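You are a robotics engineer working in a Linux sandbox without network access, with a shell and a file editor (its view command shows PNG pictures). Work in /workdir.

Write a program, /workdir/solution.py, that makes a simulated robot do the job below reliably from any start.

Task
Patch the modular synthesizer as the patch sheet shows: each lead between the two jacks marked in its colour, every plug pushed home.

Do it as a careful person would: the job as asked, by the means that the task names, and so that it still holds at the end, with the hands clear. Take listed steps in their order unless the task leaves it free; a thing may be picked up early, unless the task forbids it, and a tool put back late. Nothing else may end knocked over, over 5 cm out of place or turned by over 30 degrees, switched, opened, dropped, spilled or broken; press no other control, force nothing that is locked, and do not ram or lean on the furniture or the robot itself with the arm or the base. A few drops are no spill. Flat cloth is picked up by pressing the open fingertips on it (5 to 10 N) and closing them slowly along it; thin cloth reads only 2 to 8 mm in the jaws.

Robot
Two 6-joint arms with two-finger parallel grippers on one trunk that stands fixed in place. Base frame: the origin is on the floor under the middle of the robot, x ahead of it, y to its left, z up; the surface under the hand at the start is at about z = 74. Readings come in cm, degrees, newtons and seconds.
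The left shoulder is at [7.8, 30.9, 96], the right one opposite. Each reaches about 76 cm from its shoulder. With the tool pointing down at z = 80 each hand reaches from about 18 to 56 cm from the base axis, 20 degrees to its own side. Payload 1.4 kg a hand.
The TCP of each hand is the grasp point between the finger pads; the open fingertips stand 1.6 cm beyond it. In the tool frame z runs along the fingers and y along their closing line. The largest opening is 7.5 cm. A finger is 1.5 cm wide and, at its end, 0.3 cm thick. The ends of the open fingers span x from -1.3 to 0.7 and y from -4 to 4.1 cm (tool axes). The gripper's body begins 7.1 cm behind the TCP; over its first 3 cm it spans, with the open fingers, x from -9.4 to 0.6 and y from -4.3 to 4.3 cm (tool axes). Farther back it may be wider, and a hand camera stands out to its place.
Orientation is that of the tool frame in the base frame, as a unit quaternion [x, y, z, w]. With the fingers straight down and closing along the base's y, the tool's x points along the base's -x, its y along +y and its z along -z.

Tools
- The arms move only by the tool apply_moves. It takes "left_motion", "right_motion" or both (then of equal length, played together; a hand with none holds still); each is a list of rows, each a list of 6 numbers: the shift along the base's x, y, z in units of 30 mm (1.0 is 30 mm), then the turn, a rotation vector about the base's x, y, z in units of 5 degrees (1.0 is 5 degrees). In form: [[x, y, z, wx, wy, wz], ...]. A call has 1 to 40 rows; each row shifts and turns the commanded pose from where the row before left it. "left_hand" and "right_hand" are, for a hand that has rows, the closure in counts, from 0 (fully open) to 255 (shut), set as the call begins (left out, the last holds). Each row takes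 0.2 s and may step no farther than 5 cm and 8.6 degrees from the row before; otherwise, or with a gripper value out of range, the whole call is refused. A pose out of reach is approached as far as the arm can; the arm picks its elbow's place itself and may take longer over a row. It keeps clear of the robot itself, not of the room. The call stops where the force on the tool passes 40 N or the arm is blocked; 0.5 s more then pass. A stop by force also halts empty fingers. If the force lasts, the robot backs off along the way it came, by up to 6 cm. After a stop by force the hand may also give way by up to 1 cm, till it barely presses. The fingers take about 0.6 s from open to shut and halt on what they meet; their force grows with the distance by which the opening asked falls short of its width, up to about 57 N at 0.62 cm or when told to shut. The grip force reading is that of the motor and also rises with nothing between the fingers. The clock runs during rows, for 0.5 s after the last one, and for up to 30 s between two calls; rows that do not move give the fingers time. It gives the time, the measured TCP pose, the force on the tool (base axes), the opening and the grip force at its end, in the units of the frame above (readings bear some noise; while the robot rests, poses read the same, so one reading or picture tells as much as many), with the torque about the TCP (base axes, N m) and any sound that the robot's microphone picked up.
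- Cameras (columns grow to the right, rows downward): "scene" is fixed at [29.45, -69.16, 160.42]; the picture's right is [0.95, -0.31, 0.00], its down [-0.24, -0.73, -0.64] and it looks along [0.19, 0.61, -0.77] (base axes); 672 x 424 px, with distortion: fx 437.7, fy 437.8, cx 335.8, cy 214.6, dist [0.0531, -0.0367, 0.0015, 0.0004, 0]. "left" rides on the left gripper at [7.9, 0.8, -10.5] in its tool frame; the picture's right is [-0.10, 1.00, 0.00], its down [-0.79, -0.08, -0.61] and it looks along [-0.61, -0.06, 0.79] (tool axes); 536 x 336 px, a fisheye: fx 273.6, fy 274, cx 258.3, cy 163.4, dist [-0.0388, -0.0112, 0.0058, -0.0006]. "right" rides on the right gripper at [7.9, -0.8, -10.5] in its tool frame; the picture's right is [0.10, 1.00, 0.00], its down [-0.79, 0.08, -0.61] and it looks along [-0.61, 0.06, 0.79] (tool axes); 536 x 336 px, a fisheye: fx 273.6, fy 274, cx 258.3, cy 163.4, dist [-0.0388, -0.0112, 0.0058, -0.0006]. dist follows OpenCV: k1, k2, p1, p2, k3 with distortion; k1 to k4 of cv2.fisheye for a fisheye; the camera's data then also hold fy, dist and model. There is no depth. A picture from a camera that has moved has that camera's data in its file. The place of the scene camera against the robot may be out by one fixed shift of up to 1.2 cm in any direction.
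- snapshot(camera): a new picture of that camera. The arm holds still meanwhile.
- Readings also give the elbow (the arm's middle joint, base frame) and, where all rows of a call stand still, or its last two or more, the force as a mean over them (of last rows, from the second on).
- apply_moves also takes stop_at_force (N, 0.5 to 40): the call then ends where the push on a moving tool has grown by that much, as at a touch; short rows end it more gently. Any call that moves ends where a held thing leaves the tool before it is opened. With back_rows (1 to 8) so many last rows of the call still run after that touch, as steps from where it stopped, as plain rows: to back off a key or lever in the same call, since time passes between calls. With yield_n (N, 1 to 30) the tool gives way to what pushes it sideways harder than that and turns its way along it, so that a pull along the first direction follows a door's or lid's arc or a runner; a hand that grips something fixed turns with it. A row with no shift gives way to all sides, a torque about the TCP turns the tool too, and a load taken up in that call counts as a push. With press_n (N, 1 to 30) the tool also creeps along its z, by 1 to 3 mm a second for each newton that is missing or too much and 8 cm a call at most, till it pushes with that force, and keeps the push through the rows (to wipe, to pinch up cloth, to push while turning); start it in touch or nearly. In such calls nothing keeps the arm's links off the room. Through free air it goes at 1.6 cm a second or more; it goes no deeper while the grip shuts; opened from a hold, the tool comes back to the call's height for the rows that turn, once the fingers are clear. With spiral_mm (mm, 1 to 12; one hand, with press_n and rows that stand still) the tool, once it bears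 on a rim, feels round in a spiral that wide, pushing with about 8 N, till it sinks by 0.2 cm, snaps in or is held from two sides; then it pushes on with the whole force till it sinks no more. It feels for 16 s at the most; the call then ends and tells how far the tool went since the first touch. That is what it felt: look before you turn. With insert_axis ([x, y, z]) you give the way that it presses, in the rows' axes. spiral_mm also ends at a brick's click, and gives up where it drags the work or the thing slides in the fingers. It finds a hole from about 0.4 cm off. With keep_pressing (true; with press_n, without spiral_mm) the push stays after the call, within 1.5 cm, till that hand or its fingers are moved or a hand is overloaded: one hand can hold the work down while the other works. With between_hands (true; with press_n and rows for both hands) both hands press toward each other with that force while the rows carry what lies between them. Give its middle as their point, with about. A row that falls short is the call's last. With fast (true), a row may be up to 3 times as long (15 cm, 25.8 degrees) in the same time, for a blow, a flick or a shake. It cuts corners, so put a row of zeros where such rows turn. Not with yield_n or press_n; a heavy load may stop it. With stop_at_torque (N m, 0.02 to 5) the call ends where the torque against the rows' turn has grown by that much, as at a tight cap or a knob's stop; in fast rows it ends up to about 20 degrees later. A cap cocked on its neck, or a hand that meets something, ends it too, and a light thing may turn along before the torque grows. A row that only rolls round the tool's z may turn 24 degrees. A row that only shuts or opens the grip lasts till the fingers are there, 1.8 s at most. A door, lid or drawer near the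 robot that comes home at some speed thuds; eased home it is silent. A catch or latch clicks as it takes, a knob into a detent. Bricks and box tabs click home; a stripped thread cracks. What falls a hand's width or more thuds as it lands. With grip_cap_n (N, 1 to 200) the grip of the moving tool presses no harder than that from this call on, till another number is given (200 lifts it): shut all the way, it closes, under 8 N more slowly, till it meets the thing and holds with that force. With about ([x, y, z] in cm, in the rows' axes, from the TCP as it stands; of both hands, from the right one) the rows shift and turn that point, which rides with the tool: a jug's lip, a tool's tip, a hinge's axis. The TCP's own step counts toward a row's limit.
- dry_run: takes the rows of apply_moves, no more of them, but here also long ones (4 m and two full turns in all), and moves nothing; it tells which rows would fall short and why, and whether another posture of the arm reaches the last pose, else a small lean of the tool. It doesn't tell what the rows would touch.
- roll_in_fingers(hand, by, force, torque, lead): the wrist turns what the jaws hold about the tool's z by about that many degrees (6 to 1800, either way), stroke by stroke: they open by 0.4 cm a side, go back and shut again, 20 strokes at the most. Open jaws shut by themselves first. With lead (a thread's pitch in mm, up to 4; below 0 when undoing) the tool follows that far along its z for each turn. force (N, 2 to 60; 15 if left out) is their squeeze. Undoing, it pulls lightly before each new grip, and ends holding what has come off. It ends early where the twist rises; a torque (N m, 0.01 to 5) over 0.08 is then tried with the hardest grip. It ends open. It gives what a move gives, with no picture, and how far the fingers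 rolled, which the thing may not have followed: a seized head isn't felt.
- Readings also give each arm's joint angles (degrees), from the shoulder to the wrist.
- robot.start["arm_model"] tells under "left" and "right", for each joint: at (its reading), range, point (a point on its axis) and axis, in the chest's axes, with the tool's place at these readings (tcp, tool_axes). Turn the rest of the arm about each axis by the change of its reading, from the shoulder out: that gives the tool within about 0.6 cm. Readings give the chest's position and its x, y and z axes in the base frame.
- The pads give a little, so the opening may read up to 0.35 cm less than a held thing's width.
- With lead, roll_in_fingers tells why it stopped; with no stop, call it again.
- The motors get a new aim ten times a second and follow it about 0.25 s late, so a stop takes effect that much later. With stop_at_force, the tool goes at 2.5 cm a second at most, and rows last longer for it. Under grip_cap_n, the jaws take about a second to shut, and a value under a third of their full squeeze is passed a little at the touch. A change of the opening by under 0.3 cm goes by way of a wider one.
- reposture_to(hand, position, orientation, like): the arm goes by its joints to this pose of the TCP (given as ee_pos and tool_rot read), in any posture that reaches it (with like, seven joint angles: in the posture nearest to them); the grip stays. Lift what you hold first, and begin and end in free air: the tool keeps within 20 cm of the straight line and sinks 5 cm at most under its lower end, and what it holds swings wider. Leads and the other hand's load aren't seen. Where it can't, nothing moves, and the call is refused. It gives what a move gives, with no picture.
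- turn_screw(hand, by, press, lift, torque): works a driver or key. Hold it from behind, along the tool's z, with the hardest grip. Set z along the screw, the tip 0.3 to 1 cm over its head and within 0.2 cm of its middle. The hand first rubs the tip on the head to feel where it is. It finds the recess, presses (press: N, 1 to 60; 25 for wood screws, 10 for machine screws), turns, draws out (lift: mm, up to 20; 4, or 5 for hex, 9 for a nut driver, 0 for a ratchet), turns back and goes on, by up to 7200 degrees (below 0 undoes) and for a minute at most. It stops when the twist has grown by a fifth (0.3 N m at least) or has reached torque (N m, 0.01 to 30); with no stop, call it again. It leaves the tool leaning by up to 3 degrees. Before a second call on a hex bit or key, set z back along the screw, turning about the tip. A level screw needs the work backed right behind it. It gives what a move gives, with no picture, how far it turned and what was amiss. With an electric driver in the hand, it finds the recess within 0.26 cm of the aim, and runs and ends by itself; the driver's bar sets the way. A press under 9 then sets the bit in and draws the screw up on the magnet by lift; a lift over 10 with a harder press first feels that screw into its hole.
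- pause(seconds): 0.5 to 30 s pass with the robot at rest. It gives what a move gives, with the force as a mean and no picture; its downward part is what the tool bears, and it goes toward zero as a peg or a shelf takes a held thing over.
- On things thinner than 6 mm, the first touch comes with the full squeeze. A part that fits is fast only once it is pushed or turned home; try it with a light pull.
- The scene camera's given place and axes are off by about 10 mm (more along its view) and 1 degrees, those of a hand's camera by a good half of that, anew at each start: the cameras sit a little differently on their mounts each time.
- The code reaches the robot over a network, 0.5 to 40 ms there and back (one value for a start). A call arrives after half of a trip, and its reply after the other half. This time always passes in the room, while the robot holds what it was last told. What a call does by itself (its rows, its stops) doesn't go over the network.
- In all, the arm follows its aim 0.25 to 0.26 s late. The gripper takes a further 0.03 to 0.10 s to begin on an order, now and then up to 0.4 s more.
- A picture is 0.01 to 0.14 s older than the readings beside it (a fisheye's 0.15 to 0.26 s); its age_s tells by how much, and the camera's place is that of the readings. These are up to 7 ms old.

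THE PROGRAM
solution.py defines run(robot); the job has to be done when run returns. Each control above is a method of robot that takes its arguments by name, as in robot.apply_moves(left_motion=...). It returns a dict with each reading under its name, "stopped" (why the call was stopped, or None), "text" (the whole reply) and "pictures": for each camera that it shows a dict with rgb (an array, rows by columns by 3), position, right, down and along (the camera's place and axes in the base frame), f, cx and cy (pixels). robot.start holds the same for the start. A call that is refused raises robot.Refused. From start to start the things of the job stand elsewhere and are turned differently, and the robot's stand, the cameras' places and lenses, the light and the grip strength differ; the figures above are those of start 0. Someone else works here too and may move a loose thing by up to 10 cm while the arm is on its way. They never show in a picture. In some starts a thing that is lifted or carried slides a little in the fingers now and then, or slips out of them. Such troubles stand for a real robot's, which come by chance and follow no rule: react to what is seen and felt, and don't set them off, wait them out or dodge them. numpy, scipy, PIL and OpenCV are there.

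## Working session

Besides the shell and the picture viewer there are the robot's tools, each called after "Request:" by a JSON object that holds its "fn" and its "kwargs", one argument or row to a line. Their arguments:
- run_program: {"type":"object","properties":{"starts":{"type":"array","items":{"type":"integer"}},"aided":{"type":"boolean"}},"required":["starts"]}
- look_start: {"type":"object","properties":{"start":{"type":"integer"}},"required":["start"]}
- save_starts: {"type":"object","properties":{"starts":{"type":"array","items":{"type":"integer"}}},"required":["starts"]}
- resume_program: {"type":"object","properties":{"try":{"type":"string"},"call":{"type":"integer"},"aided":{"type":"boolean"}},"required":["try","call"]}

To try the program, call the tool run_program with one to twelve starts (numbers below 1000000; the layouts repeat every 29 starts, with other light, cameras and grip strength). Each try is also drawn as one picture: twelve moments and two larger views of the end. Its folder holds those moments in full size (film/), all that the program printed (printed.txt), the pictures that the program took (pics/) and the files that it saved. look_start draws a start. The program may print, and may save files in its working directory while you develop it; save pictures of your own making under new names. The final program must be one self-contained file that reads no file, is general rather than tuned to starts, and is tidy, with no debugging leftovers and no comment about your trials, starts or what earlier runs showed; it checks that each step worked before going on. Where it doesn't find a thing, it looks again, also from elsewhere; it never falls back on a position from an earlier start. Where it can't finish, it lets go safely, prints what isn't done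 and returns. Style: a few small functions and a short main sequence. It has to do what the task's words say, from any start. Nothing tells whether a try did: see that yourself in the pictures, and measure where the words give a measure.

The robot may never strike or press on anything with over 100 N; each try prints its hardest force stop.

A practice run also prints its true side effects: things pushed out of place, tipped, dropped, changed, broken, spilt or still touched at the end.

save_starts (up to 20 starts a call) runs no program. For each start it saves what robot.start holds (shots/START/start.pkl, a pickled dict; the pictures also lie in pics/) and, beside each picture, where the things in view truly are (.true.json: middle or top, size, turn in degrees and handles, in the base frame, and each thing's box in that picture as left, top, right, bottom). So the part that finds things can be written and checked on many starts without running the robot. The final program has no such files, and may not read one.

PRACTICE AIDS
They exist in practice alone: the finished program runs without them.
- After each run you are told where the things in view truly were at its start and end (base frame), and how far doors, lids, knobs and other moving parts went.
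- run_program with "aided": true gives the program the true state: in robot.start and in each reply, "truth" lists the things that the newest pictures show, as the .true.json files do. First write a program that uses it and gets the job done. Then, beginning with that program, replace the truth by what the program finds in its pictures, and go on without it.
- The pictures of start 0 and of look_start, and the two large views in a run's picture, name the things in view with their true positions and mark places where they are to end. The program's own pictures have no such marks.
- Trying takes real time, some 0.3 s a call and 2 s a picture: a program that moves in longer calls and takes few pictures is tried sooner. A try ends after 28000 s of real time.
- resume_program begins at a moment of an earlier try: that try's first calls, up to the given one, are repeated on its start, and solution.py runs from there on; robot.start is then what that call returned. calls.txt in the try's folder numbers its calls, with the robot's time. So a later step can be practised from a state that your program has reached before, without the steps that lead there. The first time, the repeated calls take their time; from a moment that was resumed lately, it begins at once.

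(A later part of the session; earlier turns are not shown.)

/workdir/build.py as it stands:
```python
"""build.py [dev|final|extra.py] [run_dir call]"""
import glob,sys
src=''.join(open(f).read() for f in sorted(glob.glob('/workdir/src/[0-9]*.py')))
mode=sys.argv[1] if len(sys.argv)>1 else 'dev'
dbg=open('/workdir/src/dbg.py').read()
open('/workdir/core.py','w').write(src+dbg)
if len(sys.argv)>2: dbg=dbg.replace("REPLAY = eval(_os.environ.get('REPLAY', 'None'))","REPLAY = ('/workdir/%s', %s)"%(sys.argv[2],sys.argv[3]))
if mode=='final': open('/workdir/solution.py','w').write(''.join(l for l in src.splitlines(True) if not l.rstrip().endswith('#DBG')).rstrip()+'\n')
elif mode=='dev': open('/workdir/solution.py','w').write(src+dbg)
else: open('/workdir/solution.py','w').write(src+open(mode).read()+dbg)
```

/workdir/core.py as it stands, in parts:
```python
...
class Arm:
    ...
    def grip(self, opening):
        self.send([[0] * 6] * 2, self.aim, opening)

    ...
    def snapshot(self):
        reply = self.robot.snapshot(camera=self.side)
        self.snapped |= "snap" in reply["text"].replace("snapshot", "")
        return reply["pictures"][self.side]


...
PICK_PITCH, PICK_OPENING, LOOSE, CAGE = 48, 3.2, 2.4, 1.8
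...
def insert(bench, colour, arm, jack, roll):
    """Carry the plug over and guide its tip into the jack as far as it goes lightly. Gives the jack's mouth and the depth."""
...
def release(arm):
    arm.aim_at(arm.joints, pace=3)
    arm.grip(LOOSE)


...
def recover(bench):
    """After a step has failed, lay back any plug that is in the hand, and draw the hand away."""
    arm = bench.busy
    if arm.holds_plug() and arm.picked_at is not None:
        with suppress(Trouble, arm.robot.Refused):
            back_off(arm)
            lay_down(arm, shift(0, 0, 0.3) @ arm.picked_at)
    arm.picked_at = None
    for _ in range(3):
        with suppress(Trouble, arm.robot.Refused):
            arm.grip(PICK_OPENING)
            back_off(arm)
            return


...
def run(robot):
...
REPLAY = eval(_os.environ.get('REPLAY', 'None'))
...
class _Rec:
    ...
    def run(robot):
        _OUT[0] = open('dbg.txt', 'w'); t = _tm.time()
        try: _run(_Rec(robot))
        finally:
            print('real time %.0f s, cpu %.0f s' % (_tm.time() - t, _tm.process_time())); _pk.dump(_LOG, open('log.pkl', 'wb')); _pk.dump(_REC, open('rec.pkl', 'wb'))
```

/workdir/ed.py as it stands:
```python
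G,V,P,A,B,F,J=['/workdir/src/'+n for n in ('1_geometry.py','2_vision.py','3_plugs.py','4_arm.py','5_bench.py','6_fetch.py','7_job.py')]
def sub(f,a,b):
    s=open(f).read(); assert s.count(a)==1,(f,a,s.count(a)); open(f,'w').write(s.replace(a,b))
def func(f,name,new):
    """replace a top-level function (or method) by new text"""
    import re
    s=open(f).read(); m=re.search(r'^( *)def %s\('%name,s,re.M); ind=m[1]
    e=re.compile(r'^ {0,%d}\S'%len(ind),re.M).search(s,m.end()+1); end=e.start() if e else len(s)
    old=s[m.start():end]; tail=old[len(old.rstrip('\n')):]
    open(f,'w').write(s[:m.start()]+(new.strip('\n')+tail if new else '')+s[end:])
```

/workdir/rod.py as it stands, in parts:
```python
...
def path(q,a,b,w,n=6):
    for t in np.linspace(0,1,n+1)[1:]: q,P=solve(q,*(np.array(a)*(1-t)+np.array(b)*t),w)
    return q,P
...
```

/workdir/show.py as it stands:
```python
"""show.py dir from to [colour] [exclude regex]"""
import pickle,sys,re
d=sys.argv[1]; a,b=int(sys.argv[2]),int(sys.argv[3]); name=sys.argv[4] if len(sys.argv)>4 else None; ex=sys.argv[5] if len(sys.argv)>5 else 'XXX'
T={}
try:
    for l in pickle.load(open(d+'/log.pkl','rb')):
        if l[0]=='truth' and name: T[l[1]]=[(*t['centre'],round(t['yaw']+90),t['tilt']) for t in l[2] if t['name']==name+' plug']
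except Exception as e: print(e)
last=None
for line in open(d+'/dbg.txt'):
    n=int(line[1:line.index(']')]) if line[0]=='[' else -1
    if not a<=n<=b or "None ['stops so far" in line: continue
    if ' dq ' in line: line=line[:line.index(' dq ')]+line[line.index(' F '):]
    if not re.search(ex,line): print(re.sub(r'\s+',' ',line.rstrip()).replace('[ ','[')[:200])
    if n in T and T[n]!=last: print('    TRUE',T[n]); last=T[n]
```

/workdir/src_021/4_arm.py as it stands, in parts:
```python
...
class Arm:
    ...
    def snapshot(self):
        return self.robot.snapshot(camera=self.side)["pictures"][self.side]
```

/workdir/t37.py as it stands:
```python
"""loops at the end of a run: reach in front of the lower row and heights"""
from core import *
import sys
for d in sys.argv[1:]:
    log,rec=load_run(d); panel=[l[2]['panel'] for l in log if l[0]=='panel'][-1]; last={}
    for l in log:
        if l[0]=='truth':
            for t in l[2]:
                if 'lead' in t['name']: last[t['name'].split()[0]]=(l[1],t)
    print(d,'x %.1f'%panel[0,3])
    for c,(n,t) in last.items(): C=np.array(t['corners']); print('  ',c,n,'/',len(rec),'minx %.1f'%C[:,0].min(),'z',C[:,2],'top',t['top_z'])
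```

```bash
cd /workdir && python3 - <<'E'
from ed import *
sub(A,'''        reply = self.robot.snapshot(camera=self.side)
        self.snapped |= "snap" in reply["text"].replace("snapshot", "")
        return reply["pictures"][self.side]''','''        return self.robot.snapshot(camera=self.side)["pictures"][self.side]''')
sub(J,"            arm.grip(PICK_OPENING)\n","            arm.grip(LOOSE)\n")
E
python3 build.py dev && mkdir -p tmp/rp && cd tmp/rp && REPLAY="('/workdir/runs/021_start32',200)" PYTHONPATH=/workdir python3 -c "
import core
try: core.run(None)
except core.EndOfReplay: print('end')
" ; grep -v '  move\|errors\|marks\|spot' dbg.txt | cut -c1-170 | tail -20; cd /workdir; cat src/7_job.py | sed -n '/^# -* the job/,$p'
```

```text
# ---------------------------------------------------------------- the job

def recover(bench):
    """After a step has failed, lay back any plug that is in the hand, and draw the hand away."""
    arm = bench.busy
    if arm.holds_plug() and arm.picked_at is not None:
        with suppress(Trouble, arm.robot.Refused):
            back_off(arm)
            lay_down(arm, shift(0, 0, 0.3) @ arm.picked_at)
    arm.picked_at = None
    for _ in range(3):
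        with suppress(Trouble, arm.robot.Refused):
            arm.grip(LOOSE)
            back_off(arm)
            return


def plug_in(bench, colour, routes):
    """Get one end of a lead home: a loose plug while a jack is free, else one that stands in its jack."""
    free = [route for route in routes if route[1] not in bench.plugged]
    route = fetch(bench, colour, free) if free else min(routes, key=lambda route: abs(route[2]))
    if route is None:
        return
    arm, jack, _ = route
    arm.snapped = False
    mouth, depth = insert(bench, colour, *route) if free else (reach_for(bench, *route), 1.9)
    bench.plugged[jack], bench.tried, arm.picked_at = colour, [], None
    try:
        release(arm)
        push_home(arm, colour, mouth, depth)
    finally:
        if arm.snapped:
            bench.home.append(jack)
            dbg("HOME", colour, jack)  #DBG
    withdraw(arm)


def patch_lead(bench, colour, jacks):
    """Plug in both ends of a lead. Whenever a step fails, begin again from what is seen."""
    routes = [(arm, jack, roll_at(bench, arm, jack)) for arm in bench.arms for jack in jacks]
    bench.tried = []
    for _ in range(9):
        try:
            if any(bench.plugged.get(jack) and jack not in bench.home for jack in jacks):
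                check_plugs(bench)
            routes = [(arm, jack, roll) for arm, jack, roll in routes if roll is not None and jack not in bench.home]
            if routes:
                plug_in(bench, colour, routes)
                continue
            if all(jack in bench.home for jack in jacks):
                raise_loop(bench, *sorted(jacks, key=bench.home.index))
            return
        except (Trouble, bench.busy.robot.Refused) as trouble:
            print(trouble)
            dbg("TROUBLE", trouble)  #DBG
            if isinstance(trouble, Lost):
                return
            recover(bench)


def check_plugs(bench):
    """Look over the panel, and forget any plug that is no longer in its jack."""
    views = [view for view in (bench.look_at(7, aside) for aside in (7, -7)) if view]
    for view in views: dbg("final", v=view)  #DBG
    for jack, colour in list(bench.plugged.items()):
        scores = [centre_plug(view, view.tint(colour, slack=4), seated(socket(view.panel, jack, 0), HOME), 0.3)[1] for view in views]
        dbg("  seen", colour, jack, np.array(scores))  #DBG
        if max(scores, default=1) < 0.2:
            dbg("CHECK", colour, jack, "gone")  #DBG
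            del bench.plugged[jack]
            bench.home = [other for other in bench.home if other != jack]


def unfinished(bench, patch):
    """The leads that are not home at both ends. Those for the lower row come first, and then those that lie nearest."""
    inner = {colour: abs(bench.aside(places[0])) for colour, places in bench.places.items()}
    return sorted((colour for colour, jacks in patch.items() if set(jacks) - set(bench.home)),
                  key=lambda colour: (JACKS[patch[colour], 1].min(), inner.get(colour, 99)))


def run(robot):
    bench, patch = Bench(robot), {}
    try:
        survey(bench, bench.left)
        patch = read_patch(bench)
        survey(bench, bench.right)
        find_leads(bench)
        for _ in range(3):
            for colour in unfinished(bench, patch):
                patch_lead(bench, colour, patch[colour])
            check_plugs(bench)
            if not unfinished(bench, patch):
                break
    except (Trouble, robot.Refused) as trouble:
        print(trouble)
        recover(bench)
    with suppress(Trouble, robot.Refused):
        bench.park(bench.busy)
    left_over = unfinished(bench, patch) if patch else ["all"]
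    print(f"Not patched: {', '.join(left_over)}" if left_over else "Every lead is patched and home.")Traceback (most recent call last):
  File "<string>", line 2, in <module>
    import core
  File "/workdir/core.py", line 10, in <module>
    import cv2
ModuleNotFoundError: No module named 'cv2'
grep: dbg.txt: No such file or directory
```

```bash
cd /workdir && cat > rp.sh <<'E'
#!/bin/bash
# rp.sh run N : offline replay with the present code
mkdir -p /workdir/tmp/rp; cd /workdir/tmp/rp; REPLAY="('/workdir/$1',$2)" python3 -c "
import sys; sys.path.insert(0,'/workdir')
import core
try: core.run(None)
except core.EndOfReplay: print('end')"
E
chmod +x rp.sh; ./rp.sh runs/021_start32 200;  grep -v '  move\|errors\|marks\|spot' tmp/rp/dbg.txt | cut -c1-170 | tail -20
```

```text
real time 6 s, cpu 7 s
end
[3] mount [-0.04 -0.04  0.56] [-0.08  0.27 -0.19] [0.95 0.9 ]
[3] panel [33.91 24.26 80.  ] 5.58
[5] sheet 22 [68.95 28.57 83.43] [256.   252.7  240.98] [ 12.  15.  55.  11.  49. 278. 278.  15.   4. 224.   4. 128. 128. 224.  25.  25.] [0.03 0.03 0.58 0.03 0.7  0.36 0
[8] mount [ 0.01  0.05 -0.38] [-0.29 -0.45  0.32] [0.95 0.87]
[13] lookout all left 0
[13] lookout all left 0
[13] places {'red': [[7.0, 32.0], [8.0, 36.0]], 'orange': [[4.0, -33.0], [4.0, -38.0]], 'yellow': [[7.0, 23.0], [7.0, 28.0]], 'green': [[8.0, 40.0], [9.0, 45.0]], 'blue':
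[15] lookout yellow left 3
[15] plan [ 6.39 23.48 75.6 ] 0.10 [(154, 'left', 2, 0, -5), (219, 'left', 4, 0, -5)]
[17] plug 0.97 [38.16 48.14 75.83] [-0.04  4.11  0.  ] -0.89
[18]   !! REPLAY DIVERGES apply_moves apply_moves
[19] plug 0.97 [38.18 48.19 75.75] [-0.02  3.14  0.  ] -0.58
[24] held 0.91 True 1.32 [ 0.51 -0.03  1.01] [49.29  0.33] tip [-5.16  0.21  0.13]
[24] try 2
[26] held 0.96 True 1.32 [ 0.51 -0.03  1.  ] [49.74 -0.08] tip [-0.99 -0.03  0.01]
[26]   trim [-0.03  0.01] [-2.91 -0.56]
[28] held 0.95 True 1.32 [ 0.52 -0.03  1.  ] [49.85  0.  ] tip [ 1.15  0.02 -0.07]
[31] regrip [-0.03  0.01 -0.01 -0.24  0.    0.09]
```

Request:
{"fn": "run_program", "kwargs": {
  "starts": [31,35,42,46,68,36],
  "aided": true
}}

```text
start 31: the program ran to its end; ended at 751 s after 412 calls; force stops 0; side effects: sy red is still touched; sy yellow is still touched; sy orange is still touched; sy purple is still touched; picture: runs/023_start31/film.png
truly, at the start (base frame, cm): red patch lead middle [28.2, 48.4, 75.2]; red plug middle [42.7, 51.1, 75.6], turned -88.0 degrees; red plug middle [42.9, 46.9, 75.6], turned -88.0 degrees; blue patch lead middle [26.8, -12.9, 75.2]; blue plug middle [41.1, -9.3, 75.6], turned -84.0 degrees; blue plug middle [41.5, -13.5, 75.6], turned -84.0 degrees; yellow patch lead middle [28.5, 40.0, 75.2]; yellow plug middle [43.0, 42.7, 75.6], turned -88.0 degrees; yellow plug middle [43.2, 38.5, 75.6], turned -88.0 degrees; green patch lead middle [27.9, 56.8, 75.2]; green plug middle [42.4, 59.5, 75.6], turned -88.0 degrees; green plug middle [42.6, 55.3, 75.6], turned -88.0 degrees; purple patch lead middle [28.4, -29.6, 75.2]; purple plug middle [42.8, -26.1, 75.6], turned -84.0 degrees; purple plug middle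 [43.2, -30.2, 75.6], turned -84.0 degrees; orange patch lead middle [27.6, -21.3, 75.2]
truly, at the end (base frame, cm): red patch lead middle [22.8, 28.4, 87.9]; red plug middle [34.2, 24.7, 83.4], turned 9.0 degrees; red plug middle [34.4, 30.4, 83.4], turned -87.0 degrees; blue patch lead middle [24.0, 18.0, 89.1]; blue plug middle [33.3, 7.3, 83.4], turned -103.0 degrees; blue plug middle [34.3, 27.5, 83.4], turned 146.0 degrees; yellow patch lead middle [18.7, 17.8, 86.5]; yellow plug middle [29.8, 13.3, 80.7], turned 88.0 degrees; yellow plug middle [30.2, 21.9, 80.7], turned -85.0 degrees; green patch lead middle [22.1, 13.3, 90.2]; green plug middle [33.5, 13.1, 83.6], turned -69.0 degrees; green plug middle [33.7, 16.0, 83.4], turned -93.0 degrees; purple patch lead middle [18.2, 7.3, 86.3]; purple plug middle [29.2, 1.7, 80.7], turned -93.0 degrees; purple plug middle [29.7, 10.3, 80.7], turned 80.0 degrees; orange patch lead middle [21.3, 2.5, 87.8]
Every lead is patched and home.
real time 1480 s, cpu 28 s

start 35: the program ran to its end; ended at 820 s after 443 calls; force stops 0; side effects: none; picture: runs/023_start35/film.png
truly, at the start (base frame, cm): red patch lead middle [26.5, 59.0, 75.2]; red plug middle [41.1, 61.1, 75.6], turned -90.0 degrees; red plug middle [41.1, 56.9, 75.6], turned -90.0 degrees; blue patch lead middle [29.6, -1.7, 75.2]; blue plug middle [44.1, 0.6, 75.6], turned -89.0 degrees; blue plug middle [44.2, -3.6, 75.6], turned -89.0 degrees; yellow patch lead middle [26.5, 50.6, 75.2]; yellow plug middle [41.1, 52.7, 75.6], turned -90.0 degrees; yellow plug middle [41.1, 48.5, 75.6], turned -90.0 degrees; green patch lead middle [26.5, 67.4, 75.2]; green plug middle [41.1, 69.5, 75.6], turned -90.0 degrees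; green plug middle [41.1, 65.3, 75.6], turned -90.0 degrees; purple patch lead middle [29.8, -18.5, 75.2]; purple plug middle [44.4, -16.2, 75.6], turned -89.0 degrees; purple plug middle [44.4, -20.4, 75.6], turned -89.0 degrees; orange patch lead middle [29.7, -10.1, 75.2]
truly, at the end (base frame, cm): red patch lead middle [25.5, 38.0, 88.3]; red plug middle [37.0, 35.4, 83.4], turned 3.0 degrees; red plug middle [37.4, 41.2, 83.4], turned -87.0 degrees; blue patch lead middle [26.6, 28.7, 88.6]; blue plug middle [35.8, 18.1, 83.4], turned -101.0 degrees; blue plug middle [37.2, 38.3, 83.4], turned -148.0 degrees; yellow patch lead middle [21.5, 28.7, 87.2]; yellow plug middle [32.4, 24.1, 80.8], turned 64.0 degrees; yellow plug middle [33.1, 32.7, 80.7], turned -95.0 degrees; green patch lead middle [24.9, 28.2, 89.0]; green plug middle [36.2, 23.8, 83.4], turned -12.0 degrees; green plug middle [36.4, 26.7, 83.4], turned -92.0 degrees; purple patch lead middle [20.6, 17.9, 86.6]; purple plug middle [31.6, 12.5, 80.7], turned -94.0 degrees; purple plug middle [32.2, 21.2, 80.7], turned 105.0 degrees; orange patch lead middle [23.7, 13.7, 88.4]
Every lead is patched and home.
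real time 1112 s, cpu 28 s

start 42: the program ran to its end; ended at 750 s after 400 calls; force stops 0; side effects: none; picture: runs/023_start42/film.png
truly, at the start (base frame, cm): red patch lead middle [32.3, 59.2, 75.2]; red plug middle [46.9, 61.1, 75.6], turned -91.0 degrees; red plug middle [46.8, 56.9, 75.6], turned -91.0 degrees; blue patch lead middle [31.2, -0.3, 75.2]; blue plug middle [45.9, 0.2, 75.6], turned -96.0 degrees; blue plug middle [45.4, -4.0, 75.6], turned -96.0 degrees; yellow patch lead middle [32.1, 50.8, 75.2]; yellow plug middle [46.8, 52.7, 75.6], turned -91.0 degrees; yellow plug middle [46.7, 48.5, 75.6], turned -91.0 degrees; green patch lead middle [32.4, 67.6, 75.2]; green plug middle [47.0, 69.5, 75.6], turned -91.0 degrees; green plug middle [46.9, 65.3, 75.6], turned -91.0 degrees; purple patch lead middle [29.4, -17.0, 75.2]; purple plug middle [44.1, -16.5, 75.6], turned -96.0 degrees; purple plug middle [43.7, -20.7, 75.6], turned -96.0 degrees; orange patch lead middle [30.3, -8.7, 75.2]
truly, at the end (base frame, cm): red patch lead middle [28.1, 38.3, 88.4]; red plug middle [39.8, 35.8, 83.4], turned -38.0 degrees; red plug middle [39.8, 41.6, 83.4], turned -87.0 degrees; blue patch lead middle [30.0, 28.4, 88.5]; blue plug middle [40.0, 18.5, 83.4], turned -90.0 degrees; blue plug middle [39.8, 38.7, 83.4], turned -116.0 degrees; yellow patch lead middle [24.8, 27.7, 86.7]; yellow plug middle [36.2, 24.2, 80.7], turned 81.0 degrees; yellow plug middle [36.1, 32.9, 80.7], turned -94.0 degrees; green patch lead middle [28.1, 27.3, 89.0]; green plug middle [39.8, 24.2, 83.4], turned -68.0 degrees; green plug middle [39.9, 27.1, 83.4], turned -91.0 degrees; purple patch lead middle [24.9, 17.2, 86.5]; purple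 plug middle [36.2, 12.6, 80.7], turned -92.0 degrees; purple plug middle [36.2, 21.3, 80.7], turned 93.0 degrees; orange patch lead middle [28.2, 12.9, 88.5]
Every lead is patched and home.
real time 1039 s, cpu 28 s

start 46: the program ran to its end; ended at 1512 s after 828 calls; force stops 0; side effects: none; picture: runs/023_start46/film.png
truly, at the start (base frame, cm): red patch lead middle [37.7, 48.8, 75.2]; red plug middle [52.3, 51.0, 75.6], turned -89.0 degrees; red plug middle [52.3, 46.9, 75.6], turned -89.0 degrees; blue patch lead middle [34.6, -10.8, 75.2]; blue plug middle [49.2, -8.5, 75.6], turned -89.0 degrees; blue plug middle [49.3, -12.7, 75.6], turned -89.0 degrees; yellow patch lead middle [37.8, 40.4, 75.2]; yellow plug middle [52.4, 42.6, 75.6], turned -89.0 degrees; yellow plug middle [52.4, 38.4, 75.6], turned -89.0 degrees; green patch lead middle [37.6, 57.2, 75.2]; green plug middle [52.2, 59.4, 75.6], turned -89.0 degrees; green plug middle [52.3, 55.3, 75.6], turned -89.0 degrees; purple patch lead middle [34.9, -27.6, 75.2]; purple plug middle [49.4, -25.3, 75.6], turned -89.0 degrees; purple plug middle [49.5, -29.5, 75.6], turned -89.0 degrees; orange patch lead middle [34.7, -19.2, 75.2]
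truly, at the end (base frame, cm): red patch lead middle [39.0, 25.1, 88.6]; red plug middle [50.7, 24.7, 83.4], turned -6.0 degrees; red plug middle [50.1, 30.4, 83.4], turned -59.0 degrees; blue patch lead middle [41.7, 16.3, 88.6]; blue plug middle [52.5, 7.4, 83.4], turned -69.0 degrees; blue plug middle [50.4, 27.5, 83.4], turned -91.0 degrees; yellow patch lead middle [35.0, 22.2, 78.5]; yellow plug middle [44.8, 35.0, 75.0], turned -58.0 degrees; yellow plug middle [47.2, 21.4, 80.7], turned -79.0 degrees; green patch lead middle [39.9, 13.3, 88.6]; green plug middle [51.9, 13.1, 83.4], turned -45.0 degrees; green plug middle [51.5, 16.0, 83.4], turned -68.0 degrees; purple patch lead middle [39.3, 3.3, 80.3]; purple plug middle [49.3, 1.2, 80.7], turned -110.0 degrees; purple plug middle [48.4, 9.9, 80.7], turned -84.0 degrees; orange patch lead middle [42.6, 1.4, 83.7]
no hand gets at the yellow plug
no hand gets at the yellow plug
no hand gets at the yellow plug
no hand gets at the yellow plug
no hand gets at the yellow plug
no hand gets at the yellow plug
the yellow plug is not where it was
the yellow plug is not where it was
the orange plug did not stay in its jack
no hand gets at the yellow plug
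no hand gets at the yellow plug
no hand gets at the yellow plug
the yellow plug is not where it was
the yellow plug is not where it was
the yellow plug is not where it was
no hand gets at the yellow plug
no hand gets at the yellow plug
no hand gets at the yellow plug
no hand gets at the yellow plug
no hand gets at the yellow plug
no hand gets at the yellow plug
the yellow plug is not where it was
the yellow plug is not where it was
the yellow plug is not where it was
no hand gets at the yellow plug
no hand gets at the yellow plug
no hand gets at the yellow plug
Not patched: yellow
real time 1648 s, cpu 137 s

start 68: the program ran to its end; ended at 1465 s after 793 calls; force stops 0; side effects: none; picture: runs/023_start68/film.png
truly, at the start (base frame, cm): red patch lead middle [40.2, 28.0, 75.2]; red plug middle [54.8, 30.4, 75.6], turned -89.0 degrees; red plug middle [54.9, 26.2, 75.6], turned -89.0 degrees; blue patch lead middle [43.3, -31.8, 75.2]; yellow patch lead middle [40.4, 19.6, 75.2]; yellow plug middle [54.9, 22.0, 75.6], turned -89.0 degrees; yellow plug middle [55.0, 17.8, 75.6], turned -89.0 degrees; green patch lead middle [40.0, 36.4, 75.2]; green plug middle [54.6, 38.8, 75.6], turned -89.0 degrees; green plug middle [54.7, 34.6, 75.6], turned -89.0 degrees; purple patch lead middle [44.0, -48.6, 75.2]; purple plug middle [58.5, -46.0, 75.6], turned -88.0 degrees; purple plug middle [58.6, -50.2, 75.6], turned -88.0 degrees; orange patch lead middle [43.6, -40.2, 75.2]; orange plug middle [58.2, -37.6, 75.6], turned -88.0 degrees; orange plug middle [58.3, -41.8, 75.6], turned -88.0 degrees
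truly, at the end (base frame, cm): red patch lead middle [39.1, 6.4, 87.5]; red plug middle [50.8, 4.5, 83.4], turned -5.0 degrees; red plug middle [50.6, 10.2, 83.4], turned -64.0 degrees; blue patch lead middle [44.4, -3.4, 83.0]; blue plug middle [51.4, -12.9, 83.4], turned -115.0 degrees; blue plug middle [50.7, 7.3, 83.4], turned -136.0 degrees; yellow patch lead middle [36.5, -3.4, 83.0]; yellow plug middle [47.1, 1.4, 80.7], turned -87.0 degrees; yellow plug middle [47.3, -7.2, 80.9], turned -154.0 degrees; green patch lead middle [43.2, -6.1, 81.1]; green plug middle [51.2, -7.2, 83.4], turned -80.0 degrees; green plug middle [51.1, -4.3, 83.4], turned -56.0 degrees; purple patch lead middle [36.3, -15.2, 86.0]; purple plug middle [47.8, -18.9, 80.8], turned -108.0 degrees; purple plug middle [47.5, -10.2, 80.7], turned -51.0 degrees; orange patch lead middle [39.9, -18.2, 88.0]
no hand gets at the yellow plug
no hand gets at the yellow plug
no hand gets at the yellow plug
no hand gets at the yellow plug
the yellow plug is not where it was
no hand gets at the yellow plug
no hand gets at the yellow plug
the yellow plug is not where it was
the purple plug did not stay in its jack
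no hand gets at the yellow plug
no hand gets at the yellow plug
no hand gets at the yellow plug
no hand gets at the yellow plug
no hand gets at the yellow plug
no hand gets at the yellow plug
Every lead is patched and home.
real time 1682 s, cpu 93 s

start 36: the program ran to its end; ended at 932 s after 498 calls; force stops 0; side effects: none; picture: runs/023_start36/film.png
truly, at the start (base frame, cm): red patch lead middle [36.5, 54.0, 75.2]; red plug middle [51.1, 56.1, 75.6], turned -90.0 degrees; red plug middle [51.1, 51.9, 75.6], turned -90.0 degrees; blue patch lead middle [35.6, -5.6, 75.2]; blue plug middle [50.2, -3.6, 75.6], turned -90.0 degrees; blue plug middle [50.2, -7.8, 75.6], turned -90.0 degrees; yellow patch lead middle [36.5, 45.6, 75.2]; yellow plug middle [51.1, 47.7, 75.6], turned -90.0 degrees; yellow plug middle [51.1, 43.5, 75.6], turned -90.0 degrees; green patch lead middle [36.5, 62.4, 75.2]; green plug middle [51.1, 64.5, 75.6], turned -90.0 degrees; green plug middle [51.1, 60.3, 75.6], turned -90.0 degrees; purple patch lead middle [35.5, -22.4, 75.2]; purple plug middle [50.1, -20.4, 75.6], turned -90.0 degrees; purple plug middle [50.1, -24.6, 75.6], turned -90.0 degrees; orange patch lead middle [35.5, -14.0, 75.2]
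truly, at the end (base frame, cm): red patch lead middle [41.8, 37.1, 80.2]; red plug middle [50.6, 53.8, 75.6], turned -29.0 degrees; red plug middle [51.8, 30.8, 83.4], turned -62.0 degrees; blue patch lead middle [41.8, 23.6, 87.5]; blue plug middle [51.2, 13.4, 83.4], turned -72.0 degrees; blue plug middle [51.9, 33.7, 83.4], turned -83.0 degrees; yellow patch lead middle [36.3, 24.0, 85.5]; yellow plug middle [47.6, 19.4, 80.7], turned -55.0 degrees; yellow plug middle [48.0, 28.0, 80.7], turned -87.0 degrees; green patch lead middle [39.5, 21.5, 88.3]; green plug middle [51.4, 19.2, 83.4], turned -30.0 degrees; green plug middle [51.5, 22.1, 83.4], turned -65.0 degrees; purple patch lead middle [35.8, 12.4, 86.0]; purple plug middle [47.2, 7.8, 80.7], turned -86.0 degrees; purple plug middle [47.5, 16.4, 80.7], turned -139.0 degrees; orange patch lead middle [39.1, 7.8, 88.6]
the blue plug does not find its jack
the green plug is not where it was
the fingers missed the green plug
Not patched: red
real time 1216 s, cpu 35 s
```

```bash
cd /workdir && cp -r src src_023
python3 summ.py runs/023_start{31,35,42,36} | cut -c1-260; python3 t37.py runs/023_start{31,35,42}
```

```text
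runs/023_start31
    yellow 2 [15] (9,24,h0) L r0 p0 a1.1 z0.9 p51 T4 d1.0 | 20N
    yellow 4 [43] (4,25,h31) L r0 p-15 a0.8 z1.2 p50 T2 d-0.0 ~d0.9 | 20N
    purple 6 twist [84] (12,-41,h3) R r0 p0 a-0.5 z0.9 p48 T0 d1.2 | 16N
    purple 5 [113] (-2,-42,h-76) L r0 p0 a-0.1 z1.2 p47 T2 d1.2 | 20N
    blue 13 twist [154] (9,-24,h4) L r0 p0 a0.4 z1.0 p49 T0 d1.1 | 16N
    blue 9 [182] (6,-25,h-37) L r0 p15 a0.3 z1.3 p48 T0 d1.2 | 20N
    orange 15 twist [220] (11,-32,h3) R r5 p0 a0.8 z0.9 p50 T0 d1.0 | 16N
    orange 14 [245] (7,-32,h-35) L r0 p0 a0.3 z1.0 p48 T0 d-0.1 ~d0.9 | 20N
    red 8 twist [284] (8,33,h0) L r0 p0 a0.4 z0.9 p50 T0 d1.1 | 20N
    red 10 [310] (6,35,h34) L r0 p0 a0.9 z0.9 p49 T0 d1.1 | 20N
    green 11 twist [345] (7,41,h-1) L r0 p0 a0.2 z0.9 p49 T0 d1.0 | 20N
    green 12 [373] (0,27,h55) L r0 p-10 a0.4 z1.2 p48 T0 s0.6 s0.5 d1.0 | 20N
runs/023_start35
    yellow 2 [15] (4,24,h2) L r0 p-5 a0.8 z1.0 p51 T2 d-0.3 ~~~~~~~~d0.7 | 20N
    yellow 4 [49] (1,26,h29) L r0 p0 a1.4 z0.9 p51 T4 d0.6 ~~~~~~~~d0.6 | 20N
    purple 6 twist [99] (12,-41,h2) L r0 p0 a0.4 z1.0 p49 T2 d1.1 | 20N
    purple 5 [130] (3,-35,h-44) L r0 p0 a-0.0 z0.8 p43 T6 d0.1 ~d1.0 | | 20N
    blue 13 twist [182] (10,-24,h2) L r0 p0 a0.6 z0.9 p49 T0 d0.9 | 20N
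    blue 9 [211] (3,-28,h-31) L r0 p-5 RELAY left 0 a1.8 z1.0 p51 T4 d0.7 | 24N
    red 8 [250] (3,32,h2) L r0 p0 a0.6 z0.9 p49 T0 d0.8 | 20N
    red 10 [278] (3,34,h40) L r0 p0 a0.8 z0.9 p50 T0 d0.7 | 20N
    orange 15 twist [315] (11,-33,h2) L r0 p0 a0.5 z0.9 p50 T0 d0.9 | 20N
    orange 14 [342] (3,-31,h-32) L r0 p0 a0.7 z0.9 p50 T0 d1.0 | 20N
    green 11 twist [378] (2,40,h2) L r0 p0 a0.4 z0.9 p50 T0 d1.0 | 16N
    green 12 [406] (-2,29,h59) L r0 p0 a0.9 z0.9 p49 T0 d1.0 | 16N
runs/023_start42
    yellow 2 [15] (8,23,h-0) L r0 p-10 a0.6 z1.1 p50 T2 d0.9 | 24N
    yellow 4 [45] (-0,27,h17) L r0 p5 RELAY left 0 a-0.1 z1.0 p51 T0 d0.9 | 20N
    purple 6 twist [97] (5,-42,h-5) L r0 p0 a-0.1 z1.0 p48 T0 d1.2 | 16N
    purple 5 [125] (2,-39,h-48) L r0 p0 a-0.2 z0.9 p49 T0 d1.1 | 20N
    blue 13 twist [165] (6,-25,h-5) L r0 p0 a0.3 z0.9 p50 T0 d1.0 | 20N
    blue 9 [197] (0,-23,h-36) L r0 p20 a0.7 z1.3 p49 T0 d1.0 | 20N
    red 8 [226] (8,31,h-1) L r0 p0 a0.4 z0.9 p49 T0 d0.9 | 20N
    red 10 [256] (7,34,h35) L r0 p0 a0.6 z0.9 p49 T0 d0.9 | 20N
    orange 15 [284] (5,-34,h-5) L r0 p0 a0.4 z1.1 p49 T0 d0.9 | 20N
    orange 14 [316] (-5,-27,h-43) L r0 p0 a0.9 z0.9 p50 T0 d0.9 | 20N
    green 11 [344] (8,40,h-1) L r0 p0 a-0.0 z1.2 p48 T0 d1.1 | 16N
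    green 12 [368] (2,28,h55) L r0 p-5 a0.5 z1.0 p50 T0 d1.0 | 16N
runs/023_start36
    yellow 2 [15] (-1,23,h-1) L r0 p0 a0.5 z0.9 p50 T2 d0.9 | 24N
    yellow 4 [44] (1,27,h32) L r0 p0 a0.2 z1.0 p49 T0 d0.9 | 20N
    purple 6 [70] (1,-41,h-1) L r-10 p-10 a-0.0 z1.2 p48 T0 d0.1 ~~~~d1.1 | 20N
    purple 5 [107] (2,-41,h-58) L r0 p0 a-0.2 z0.9 p49 T0 s0.6 d1.1 | 20N
    blue 13 [139] (0,-24,h-1) L r-25 p0 a0.3 z1.0 p50 T2 d-0.1 ~~d0.8 | 24N
   TROUBLE the blue plug does not find its jack [175] (2,-28,h-41) L r-55 p0 a0.3 z0.9 p50 T0 s0.5 d0.9 s0.6 T0 s0.5 s0.5 d-0.1 ~~~~~~~~d0.3 T0 d-0.1 ~~~~~~~~d0.4
    blue 9 [240] (2,-28,h-46) L r-55 p0 a0.3 z0.6 p51 T0 d-0.0 ~~~~~~~~d1.0 T0 d-0.1 ~~~~~~~~d0.9 | 27N
    red 10 [302] (-1,31,h-0) L r-45 p0 a0.5 z0.9 p52 T0 d0.9 | 24N
    orange 15 [334] (1,-33,h-2) L r-30 p0 a0.6 z1.0 p50 T2 d0.9 | 20N
    orange 14 [361] (0,-34,h-42) L r-25 p0 a0.5 z0.9 p50 T2 d-0.2 ~~~~~~~~d-0.1 T2 d-0.1 ~~~~~~d0.8 | 20N
    green 11 [409] (-1,40,h-1) L r-30 p0 a0.1 z0.9 p49 T0 d1.0 | 16N
   TROUBLE the green plug is not where it was [433] (-3,29,h64) L r-25 p0 share0.52
   TROUBLE the fingers missed the green plug [440] (-3,29,h64) L r-25 p0 share0.58
    green 12 [452] (-3,30,h68) L r-25 p0 a-0.1 z1.0 p48 T0 d-0.1 ~~~~d0.9 | 20N
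runs/023_start31 x 30.6
   red 412 / 413 minx 13.8 z [86.4 86.4 86.1 87.4] top 89.5
   blue 412 / 413 minx 16.9 z [86.4 86.4 91.  91. ] top 91.2
   yellow 412 / 413 minx 9.7 z [83.8 83.7 86.9 88.4] top 88.6
   green 412 / 413 minx 12.5 z [91.6 86.6 86.4 91.6] top 91.6
   purple 412 / 413 minx 9.2 z [83.7 83.8 88.1 86.7] top 88.1
   orange 412 / 413 minx 12.0 z [86.4 86.4 87.4 86.2] top 89.2
runs/023_start35 x 32.8
   red 443 / 444 minx 16.4 z [88.4 86.4 86.4 87.1] top 89.5
   blue 443 / 444 minx 19.1 z [86.4 86.4 89.1 89. ] top 89.1
   yellow 443 / 444 minx 12.4 z [83.8 83.7 88.4 89.6] top 89.7
   green 443 / 444 minx 15.9 z [86.4 86.4 88.6 90.1] top 90.4
   purple 443 / 444 minx 11.5 z [83.7 83.8 88.5 87.1] top 88.7
   orange 443 / 444 minx 14.3 z [86.4 86.4 88.8 87.7] top 89.5
runs/023_start42 x 36.6
   red 400 / 401 minx 19.0 z [88.4 86.4 86.4 87.4] top 89.5
   blue 400 / 401 minx 22.5 z [88.8 86.4 86.4 88.7] top 89.0
   yellow 400 / 401 minx 15.6 z [88.3 83.8 83.7 87.2] top 88.6
   green 400 / 401 minx 18.8 z [86.4 86.4 88.7 89.4] top 89.8
   purple 400 / 401 minx 15.9 z [86.8 83.7 83.8 88.3] top 88.4
   orange 400 / 401 minx 19.1 z [87.7 86.4 86.4 88.2] top 89.4
```

View /workdir/runs/023_start31/film.png

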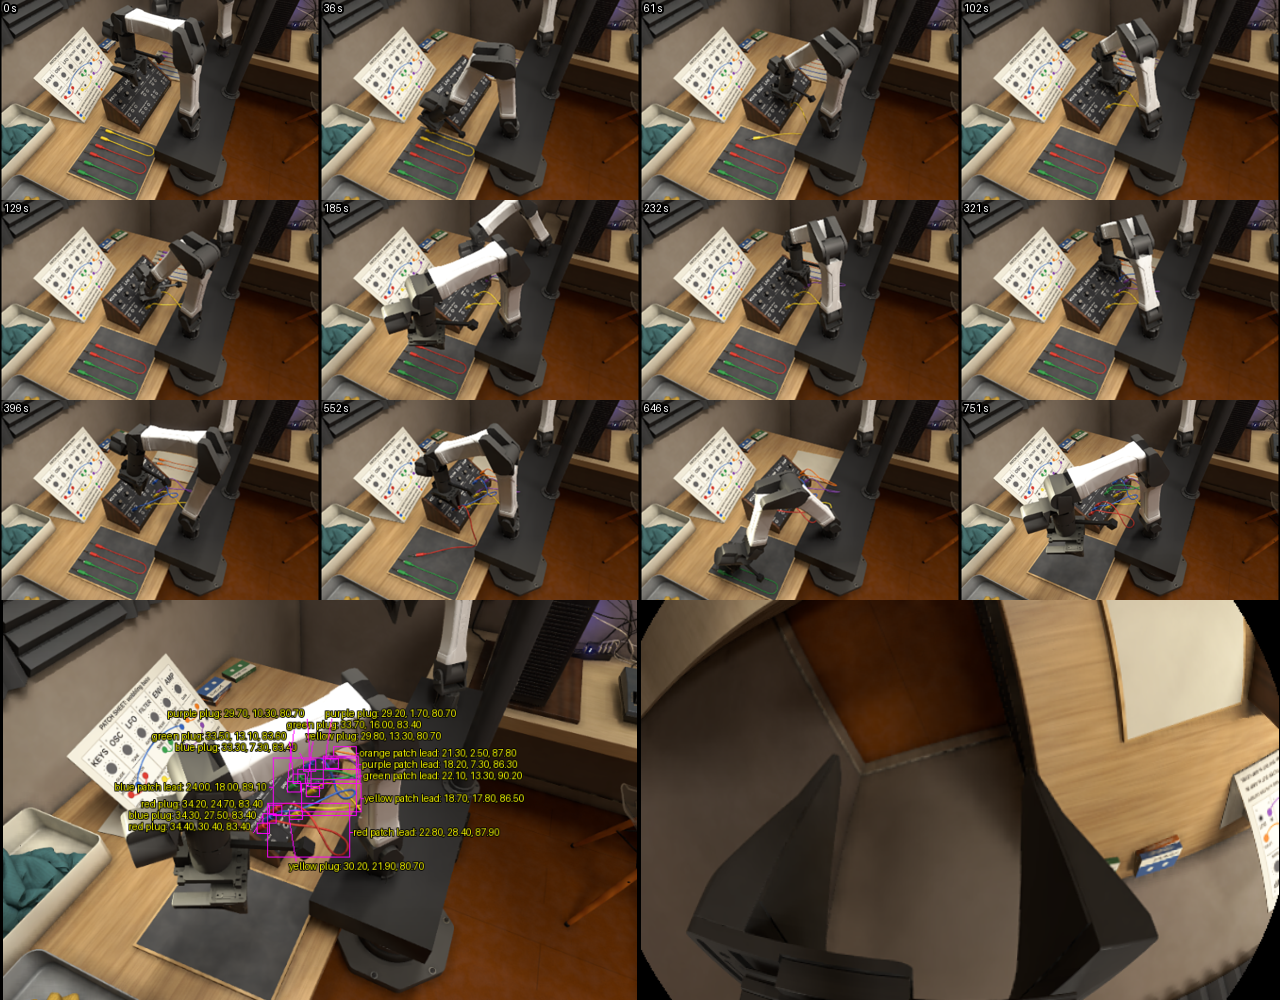

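```bash
cd /workdir && python3 summ.py runs/023_start{46,68} | cut -c1-220 | grep -v "TROUBLE no hand gets at the yellow plug \[[0-9]*\] ([-0-9,h]*) . r[-0-9]* p[-0-9]*$"; grep -h '\] panel' runs/023_start*/dbg.txt; python3 show.py runs/023_start46 14 75 yellow '  move|errors|marks|trim|held|push|plan .*\[\]' | cut -c1-170
```

```text
runs/023_start46
    yellow 2 [15] (4,24,h3) L r0 p0 a0.6 z0.9 p50 T2 d0.8 | 27N
   TROUBLE the yellow plug is not where it was [135] (-9,2,h0) L r-10 p0 share0.00
   TROUBLE the yellow plug is not where it was [156] (-9,2,h0) L r-10 p0 share0.00
    purple 6 [165] (-6,-39,h3) R r30 p0 a0.4 z0.9 p49 T2 d0.1 ~d1.1 | 16N
    purple 5 [193] (-7,-35,h-54) L r-10 p0 a-0.3 z1.1 p55 T0 d0.1 ~~d0.4 T0 d0.1 ~~~~d1.0 | 24N
    blue 13 [242] (-4,-23,h3) L r-30 p0 a0.2 z0.9 p49 T2 d0.9 | 20N
    blue 9 [274] (-3,-26,h-41) L r-30 p0 a0.2 z0.9 p50 T0 d-0.1 ~~~~d0.9 | 24N
    red 8 [311] (5,32,h2) L r-30 p0 a-0.0 z0.9 p48 T0 d1.0 | 20N
    red 10 [343] (-3,28,h56) L r-25 p0 a0.2 z0.9 p49 T0 d-0.1 ~~d0.4 T0 d0.9 | 16N
   TROUBLE the orange plug did not stay in its jack [385] (-5,-31,h2) R r40 p0 a-0.8 z0.9 p47 T0 s0.3 s0.4 d1.2 |
   CHECK orange 15 gone 
    orange 15 [419] (-3,-32,h-51) R r40 p0 a0.6 z1.0 p49 T0 NOPANEL d0.7 ~d1.1 | 16N
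    orange 14 [455] (-8,-3,h42) L r-30 p0 a-0.0 z1.0 p49 T0 d0.8 | 20N
    green 11 [480] (5,41,h2) L r-25 p0 a-0.5 z1.0 p47 T0 d0.1 ~d1.0 | 16N
    green 12 [509] (1,28,h66) L r-25 p-5 a-0.0 z0.9 p51 T0 d1.0 | 20N
   TROUBLE the yellow plug is not where it was [573] (-13,2,h0) L r-10 p0 share0.32
   TROUBLE the yellow plug is not where it was [594] (-13,2,h0) L r-10 p0 share0.20
   TROUBLE the yellow plug is not where it was [615] (-13,2,h0) L r-10 p0 share0.29
   TROUBLE the yellow plug is not where it was [718] (-13,2,h0) L r-10 p0 share0.06
   TROUBLE the yellow plug is not where it was [739] (-13,2,h0) L r-10 p0 share0.10
   TROUBLE the yellow plug is not where it was [760] (-13,2,h0) L r-10 p0 share0.10
runs/023_start68
    yellow 2 [15] (6,28,h-1) L r-15 p0 a0.6 z0.9 p49 T2 d0.8 | 20N
   TROUBLE the yellow plug is not where it was [144] (-5,28,h75) R r15 p-10 RELAY left 0 share0.27
   TROUBLE the yellow plug is not where it was [209] (-5,28,h75) R r15 p-10 RELAY left 0 share0.33
    purple 6 [218] (6,-41,h0) R r10 p0 a-0.6 z1.0 p48 s0.6 T0 s0.6 d1.1 | 16N
   TROUBLE the purple plug did not stay in its jack [247] (-6,-36,h-64) R r15 p0 a-0.7 z0.9 p50 T0 s0.6 d0.8 |
   CHECK purple 5 gone 
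    purple 5 [280] (-11,-3,h71) R r15 p0 a-0.1 z0.9 p50 s0.6 T0 d0.2 ~~~~~~d0.7 | 24N
    blue 13 [319] (6,-24,h0) R r30 p0 a0.1 z0.9 p50 T0 d1.0 | 16N
    blue 9 [345] (1,-23,h-32) R r45 p20 a0.5 z1.4 p48 T4 d1.0 | 16N
    red 8 [370] (5,32,h-2) L r-20 p0 a0.6 z0.9 p50 T0 d-0.2 ~~~~~d0.9 | 16N
    red 10 [403] (5,33,h40) L r-25 p0 a0.4 z0.9 p49 T2 d0.8 | 20N
    orange 15 [429] (6,-32,h0) R r35 p0 a0.3 z0.9 p53 T0 d0.0 ~~~~~~~~d-0.1 T0 d-0.1 ~~~~~~~~d-0.1 T0 d-0.2 ~~~~~~~~d0.8 | 20N
    orange 14 [505] (-0,-30,h-50) R r30 p0 a0.2 z1.0 p50 T0 d1.0 | 16N
    green 11 [530] (6,40,h-1) L r-35 p0 a0.6 z0.9 p50 T2 d0.9 | 16N
    green 12 [559] (-3,26,h60) R r35 p-10 a-0.1 z1.2 p49 T0 s0.5 d0.9 | 16N
    yellow 4 [718] (5,28,h20) L r-30 p0 RELAY left 0 a1.0 z1.0 p50 T4 d-0.3 ~~~~~~~~d0.6 | | | | 12N
[3] panel [30.57 14.41 80.  ] -4.64
[3] panel [32.82 25.58 80.  ] -2.42
[3] panel [48.32 20.12 80.  ] -2.63
[3] panel [36.62 25.89 80.  ] 1.20
[3] panel [48.52 15.16 80.  ] 8.12
[3] panel [47.23 -7.35 80.  ] -0.21
    TRUE [(52.4, 42.6, 75.6, 1, 90), (52.4, 38.4, 75.6, 1, 90)]
[15] spot yellow 1.00 [50.17 43.71 75.6 ] 0.00
[15] spot yellow 1.00 [50.47 39.51 75.6 ] 0.00
[15] spot yellow 0.62 [44.47 43.56 75.6 ] -180.00
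[15] lookout yellow left 3
[15] plan [3.77 23.98 75.6 ] 2.94 [(142, 'left', 2, 0, 0), (219, 'left', 4, -10, 0)]
[17] plug 0.97 [49.04 39.4 75.78] [-0.03 4.38 0. ] 2.17
[19] plug 0.87 [49.03 39.37 75.67] [-0.03 2.91 0. ] 2.31
    TRUE [(44.8, 35.1, 75.0, 26, 97), (43.1, 20.7, 87.1, 5, 35)]
[24] try 2
    TRUE [(44.8, 35.1, 75.0, 26, 97), (45.0, 20.8, 83.7, 6, 38)]
    TRUE [(44.8, 35.1, 75.0, 26, 97), (44.7, 21.2, 83.5, 6, 38)]
    TRUE [(44.8, 35.1, 75.0, 26, 97), (45.1, 21.2, 83.4, 6, 39)]
    TRUE [(44.8, 35.0, 75.0, 29, 97), (45.9, 21.2, 82.3, 6, 38)]
    TRUE [(44.8, 35.0, 75.0, 30, 97), (45.9, 21.3, 82.3, 7, 38)]
[33] regrip [0.1 0.14 -0.12 -0.26 0.32 0.39]
    TRUE [(44.8, 35.0, 75.0, 30, 97), (46.4, 21.3, 81.7, 10, 38)]
    TRUE [(44.8, 35.0, 75.0, 30, 97), (46.5, 21.3, 81.6, 10, 37)]
    TRUE [(44.8, 35.0, 75.0, 30, 97), (46.5, 21.3, 81.5, 10, 37)]
    TRUE [(44.8, 35.0, 75.0, 31, 97), (46.9, 21.4, 81.0, 10, 38)]
[39] !! apply_moves None ['heard: snap']
    TRUE [(44.8, 35.0, 75.0, 31, 97), (47.1, 21.4, 80.7, 10, 37)]
[41] HOME yellow 2
    TRUE [(44.8, 35.0, 75.0, 31, 97), (47.2, 21.4, 80.7, 10, 36)]
[44] spot yellow 0.64 [42.82 35.62 75.6 ] 50.00
[44] lookout yellow left 1
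[46] spot yellow 0.92 [43.42 35.05 74.7 ] 40.00
[46] spot yellow 0.67 [30.22 14.5 74.7 ] -180.00
[46] spot yellow 0.62 [39.97 32.35 74.7 ] -150.00
[46] lookout yellow left 3
[46] plan [-4.01 23.9 75.6 ] 38.77 [(218, 'left', 4, -10, 0)]
[46] TROUBLE no hand gets at the yellow plug
[51] spot yellow 0.65 [42.07 34.32 74.7 ] -120.00
[51] lookout yellow left 1
[53] spot yellow 0.91 [43.42 35.07 74.7 ] 40.00
[53] spot yellow 0.69 [30.22 14.37 74.7 ] -180.00
[53] spot yellow 0.61 [27.67 16.77 74.7 ] -90.00
[53] lookout yellow left 3
[53] plan [-4.01 23.9 75.6 ] 39.06 [(218, 'left', 4, -10, 0)]
[53] TROUBLE no hand gets at the yellow plug
[58] spot yellow 0.67 [42.67 35.46 74.7 ] 50.00
[58] lookout yellow left 1
[60] spot yellow 0.91 [43.27 34.98 74.7 ] 40.00
[60] spot yellow 0.66 [30.07 14.43 74.7 ] -180.00
[60] spot yellow 0.62 [39.07 14.13 74.7 ] 0.00
[60] lookout yellow left 3
[60] plan [-4.01 23.9 75.6 ] 39.29 [(218, 'left', 4, -10, 0)]
[60] TROUBLE no hand gets at the yellow plug
[65] spot yellow 0.66 [42.67 35.42 74.7 ] 50.00
[65] lookout yellow left 0
[67] spot yellow 0.91 [43.42 35.07 74.7 ] 40.00
[67] spot yellow 0.66 [30.22 14.37 74.7 ] -180.00
[67] spot yellow 0.62 [39.82 32.22 74.7 ] -150.00
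[67] lookout yellow left 1
    TRUE [(44.8, 35.0, 75.0, 31, 97)]
[69] spot yellow 0.77 [46.27 24.35 74.7 ] 20.00
[69] spot yellow 0.67 [30.52 17.45 74.7 ] -150.00
[69] spot yellow 0.67 [30.22 22.25 74.7 ] -140.00
[69] lookout yellow left 3
    TRUE [(44.8, 35.0, 75.0, 31, 97), (47.2, 21.4, 80.7, 10, 36)]
[71] spot yellow 0.73 [42.82 36.09 75.6 ] 50.00
[71] lookout yellow left 0
[73] spot yellow 0.75 [40.57 15.85 74.7 ] 0.00
[73] spot yellow 0.73 [27.82 19.15 74.7 ] -120.00
[73] spot yellow 0.68 [30.22 15.25 74.7 ] -180.00
[73] lookout yellow left 3
```

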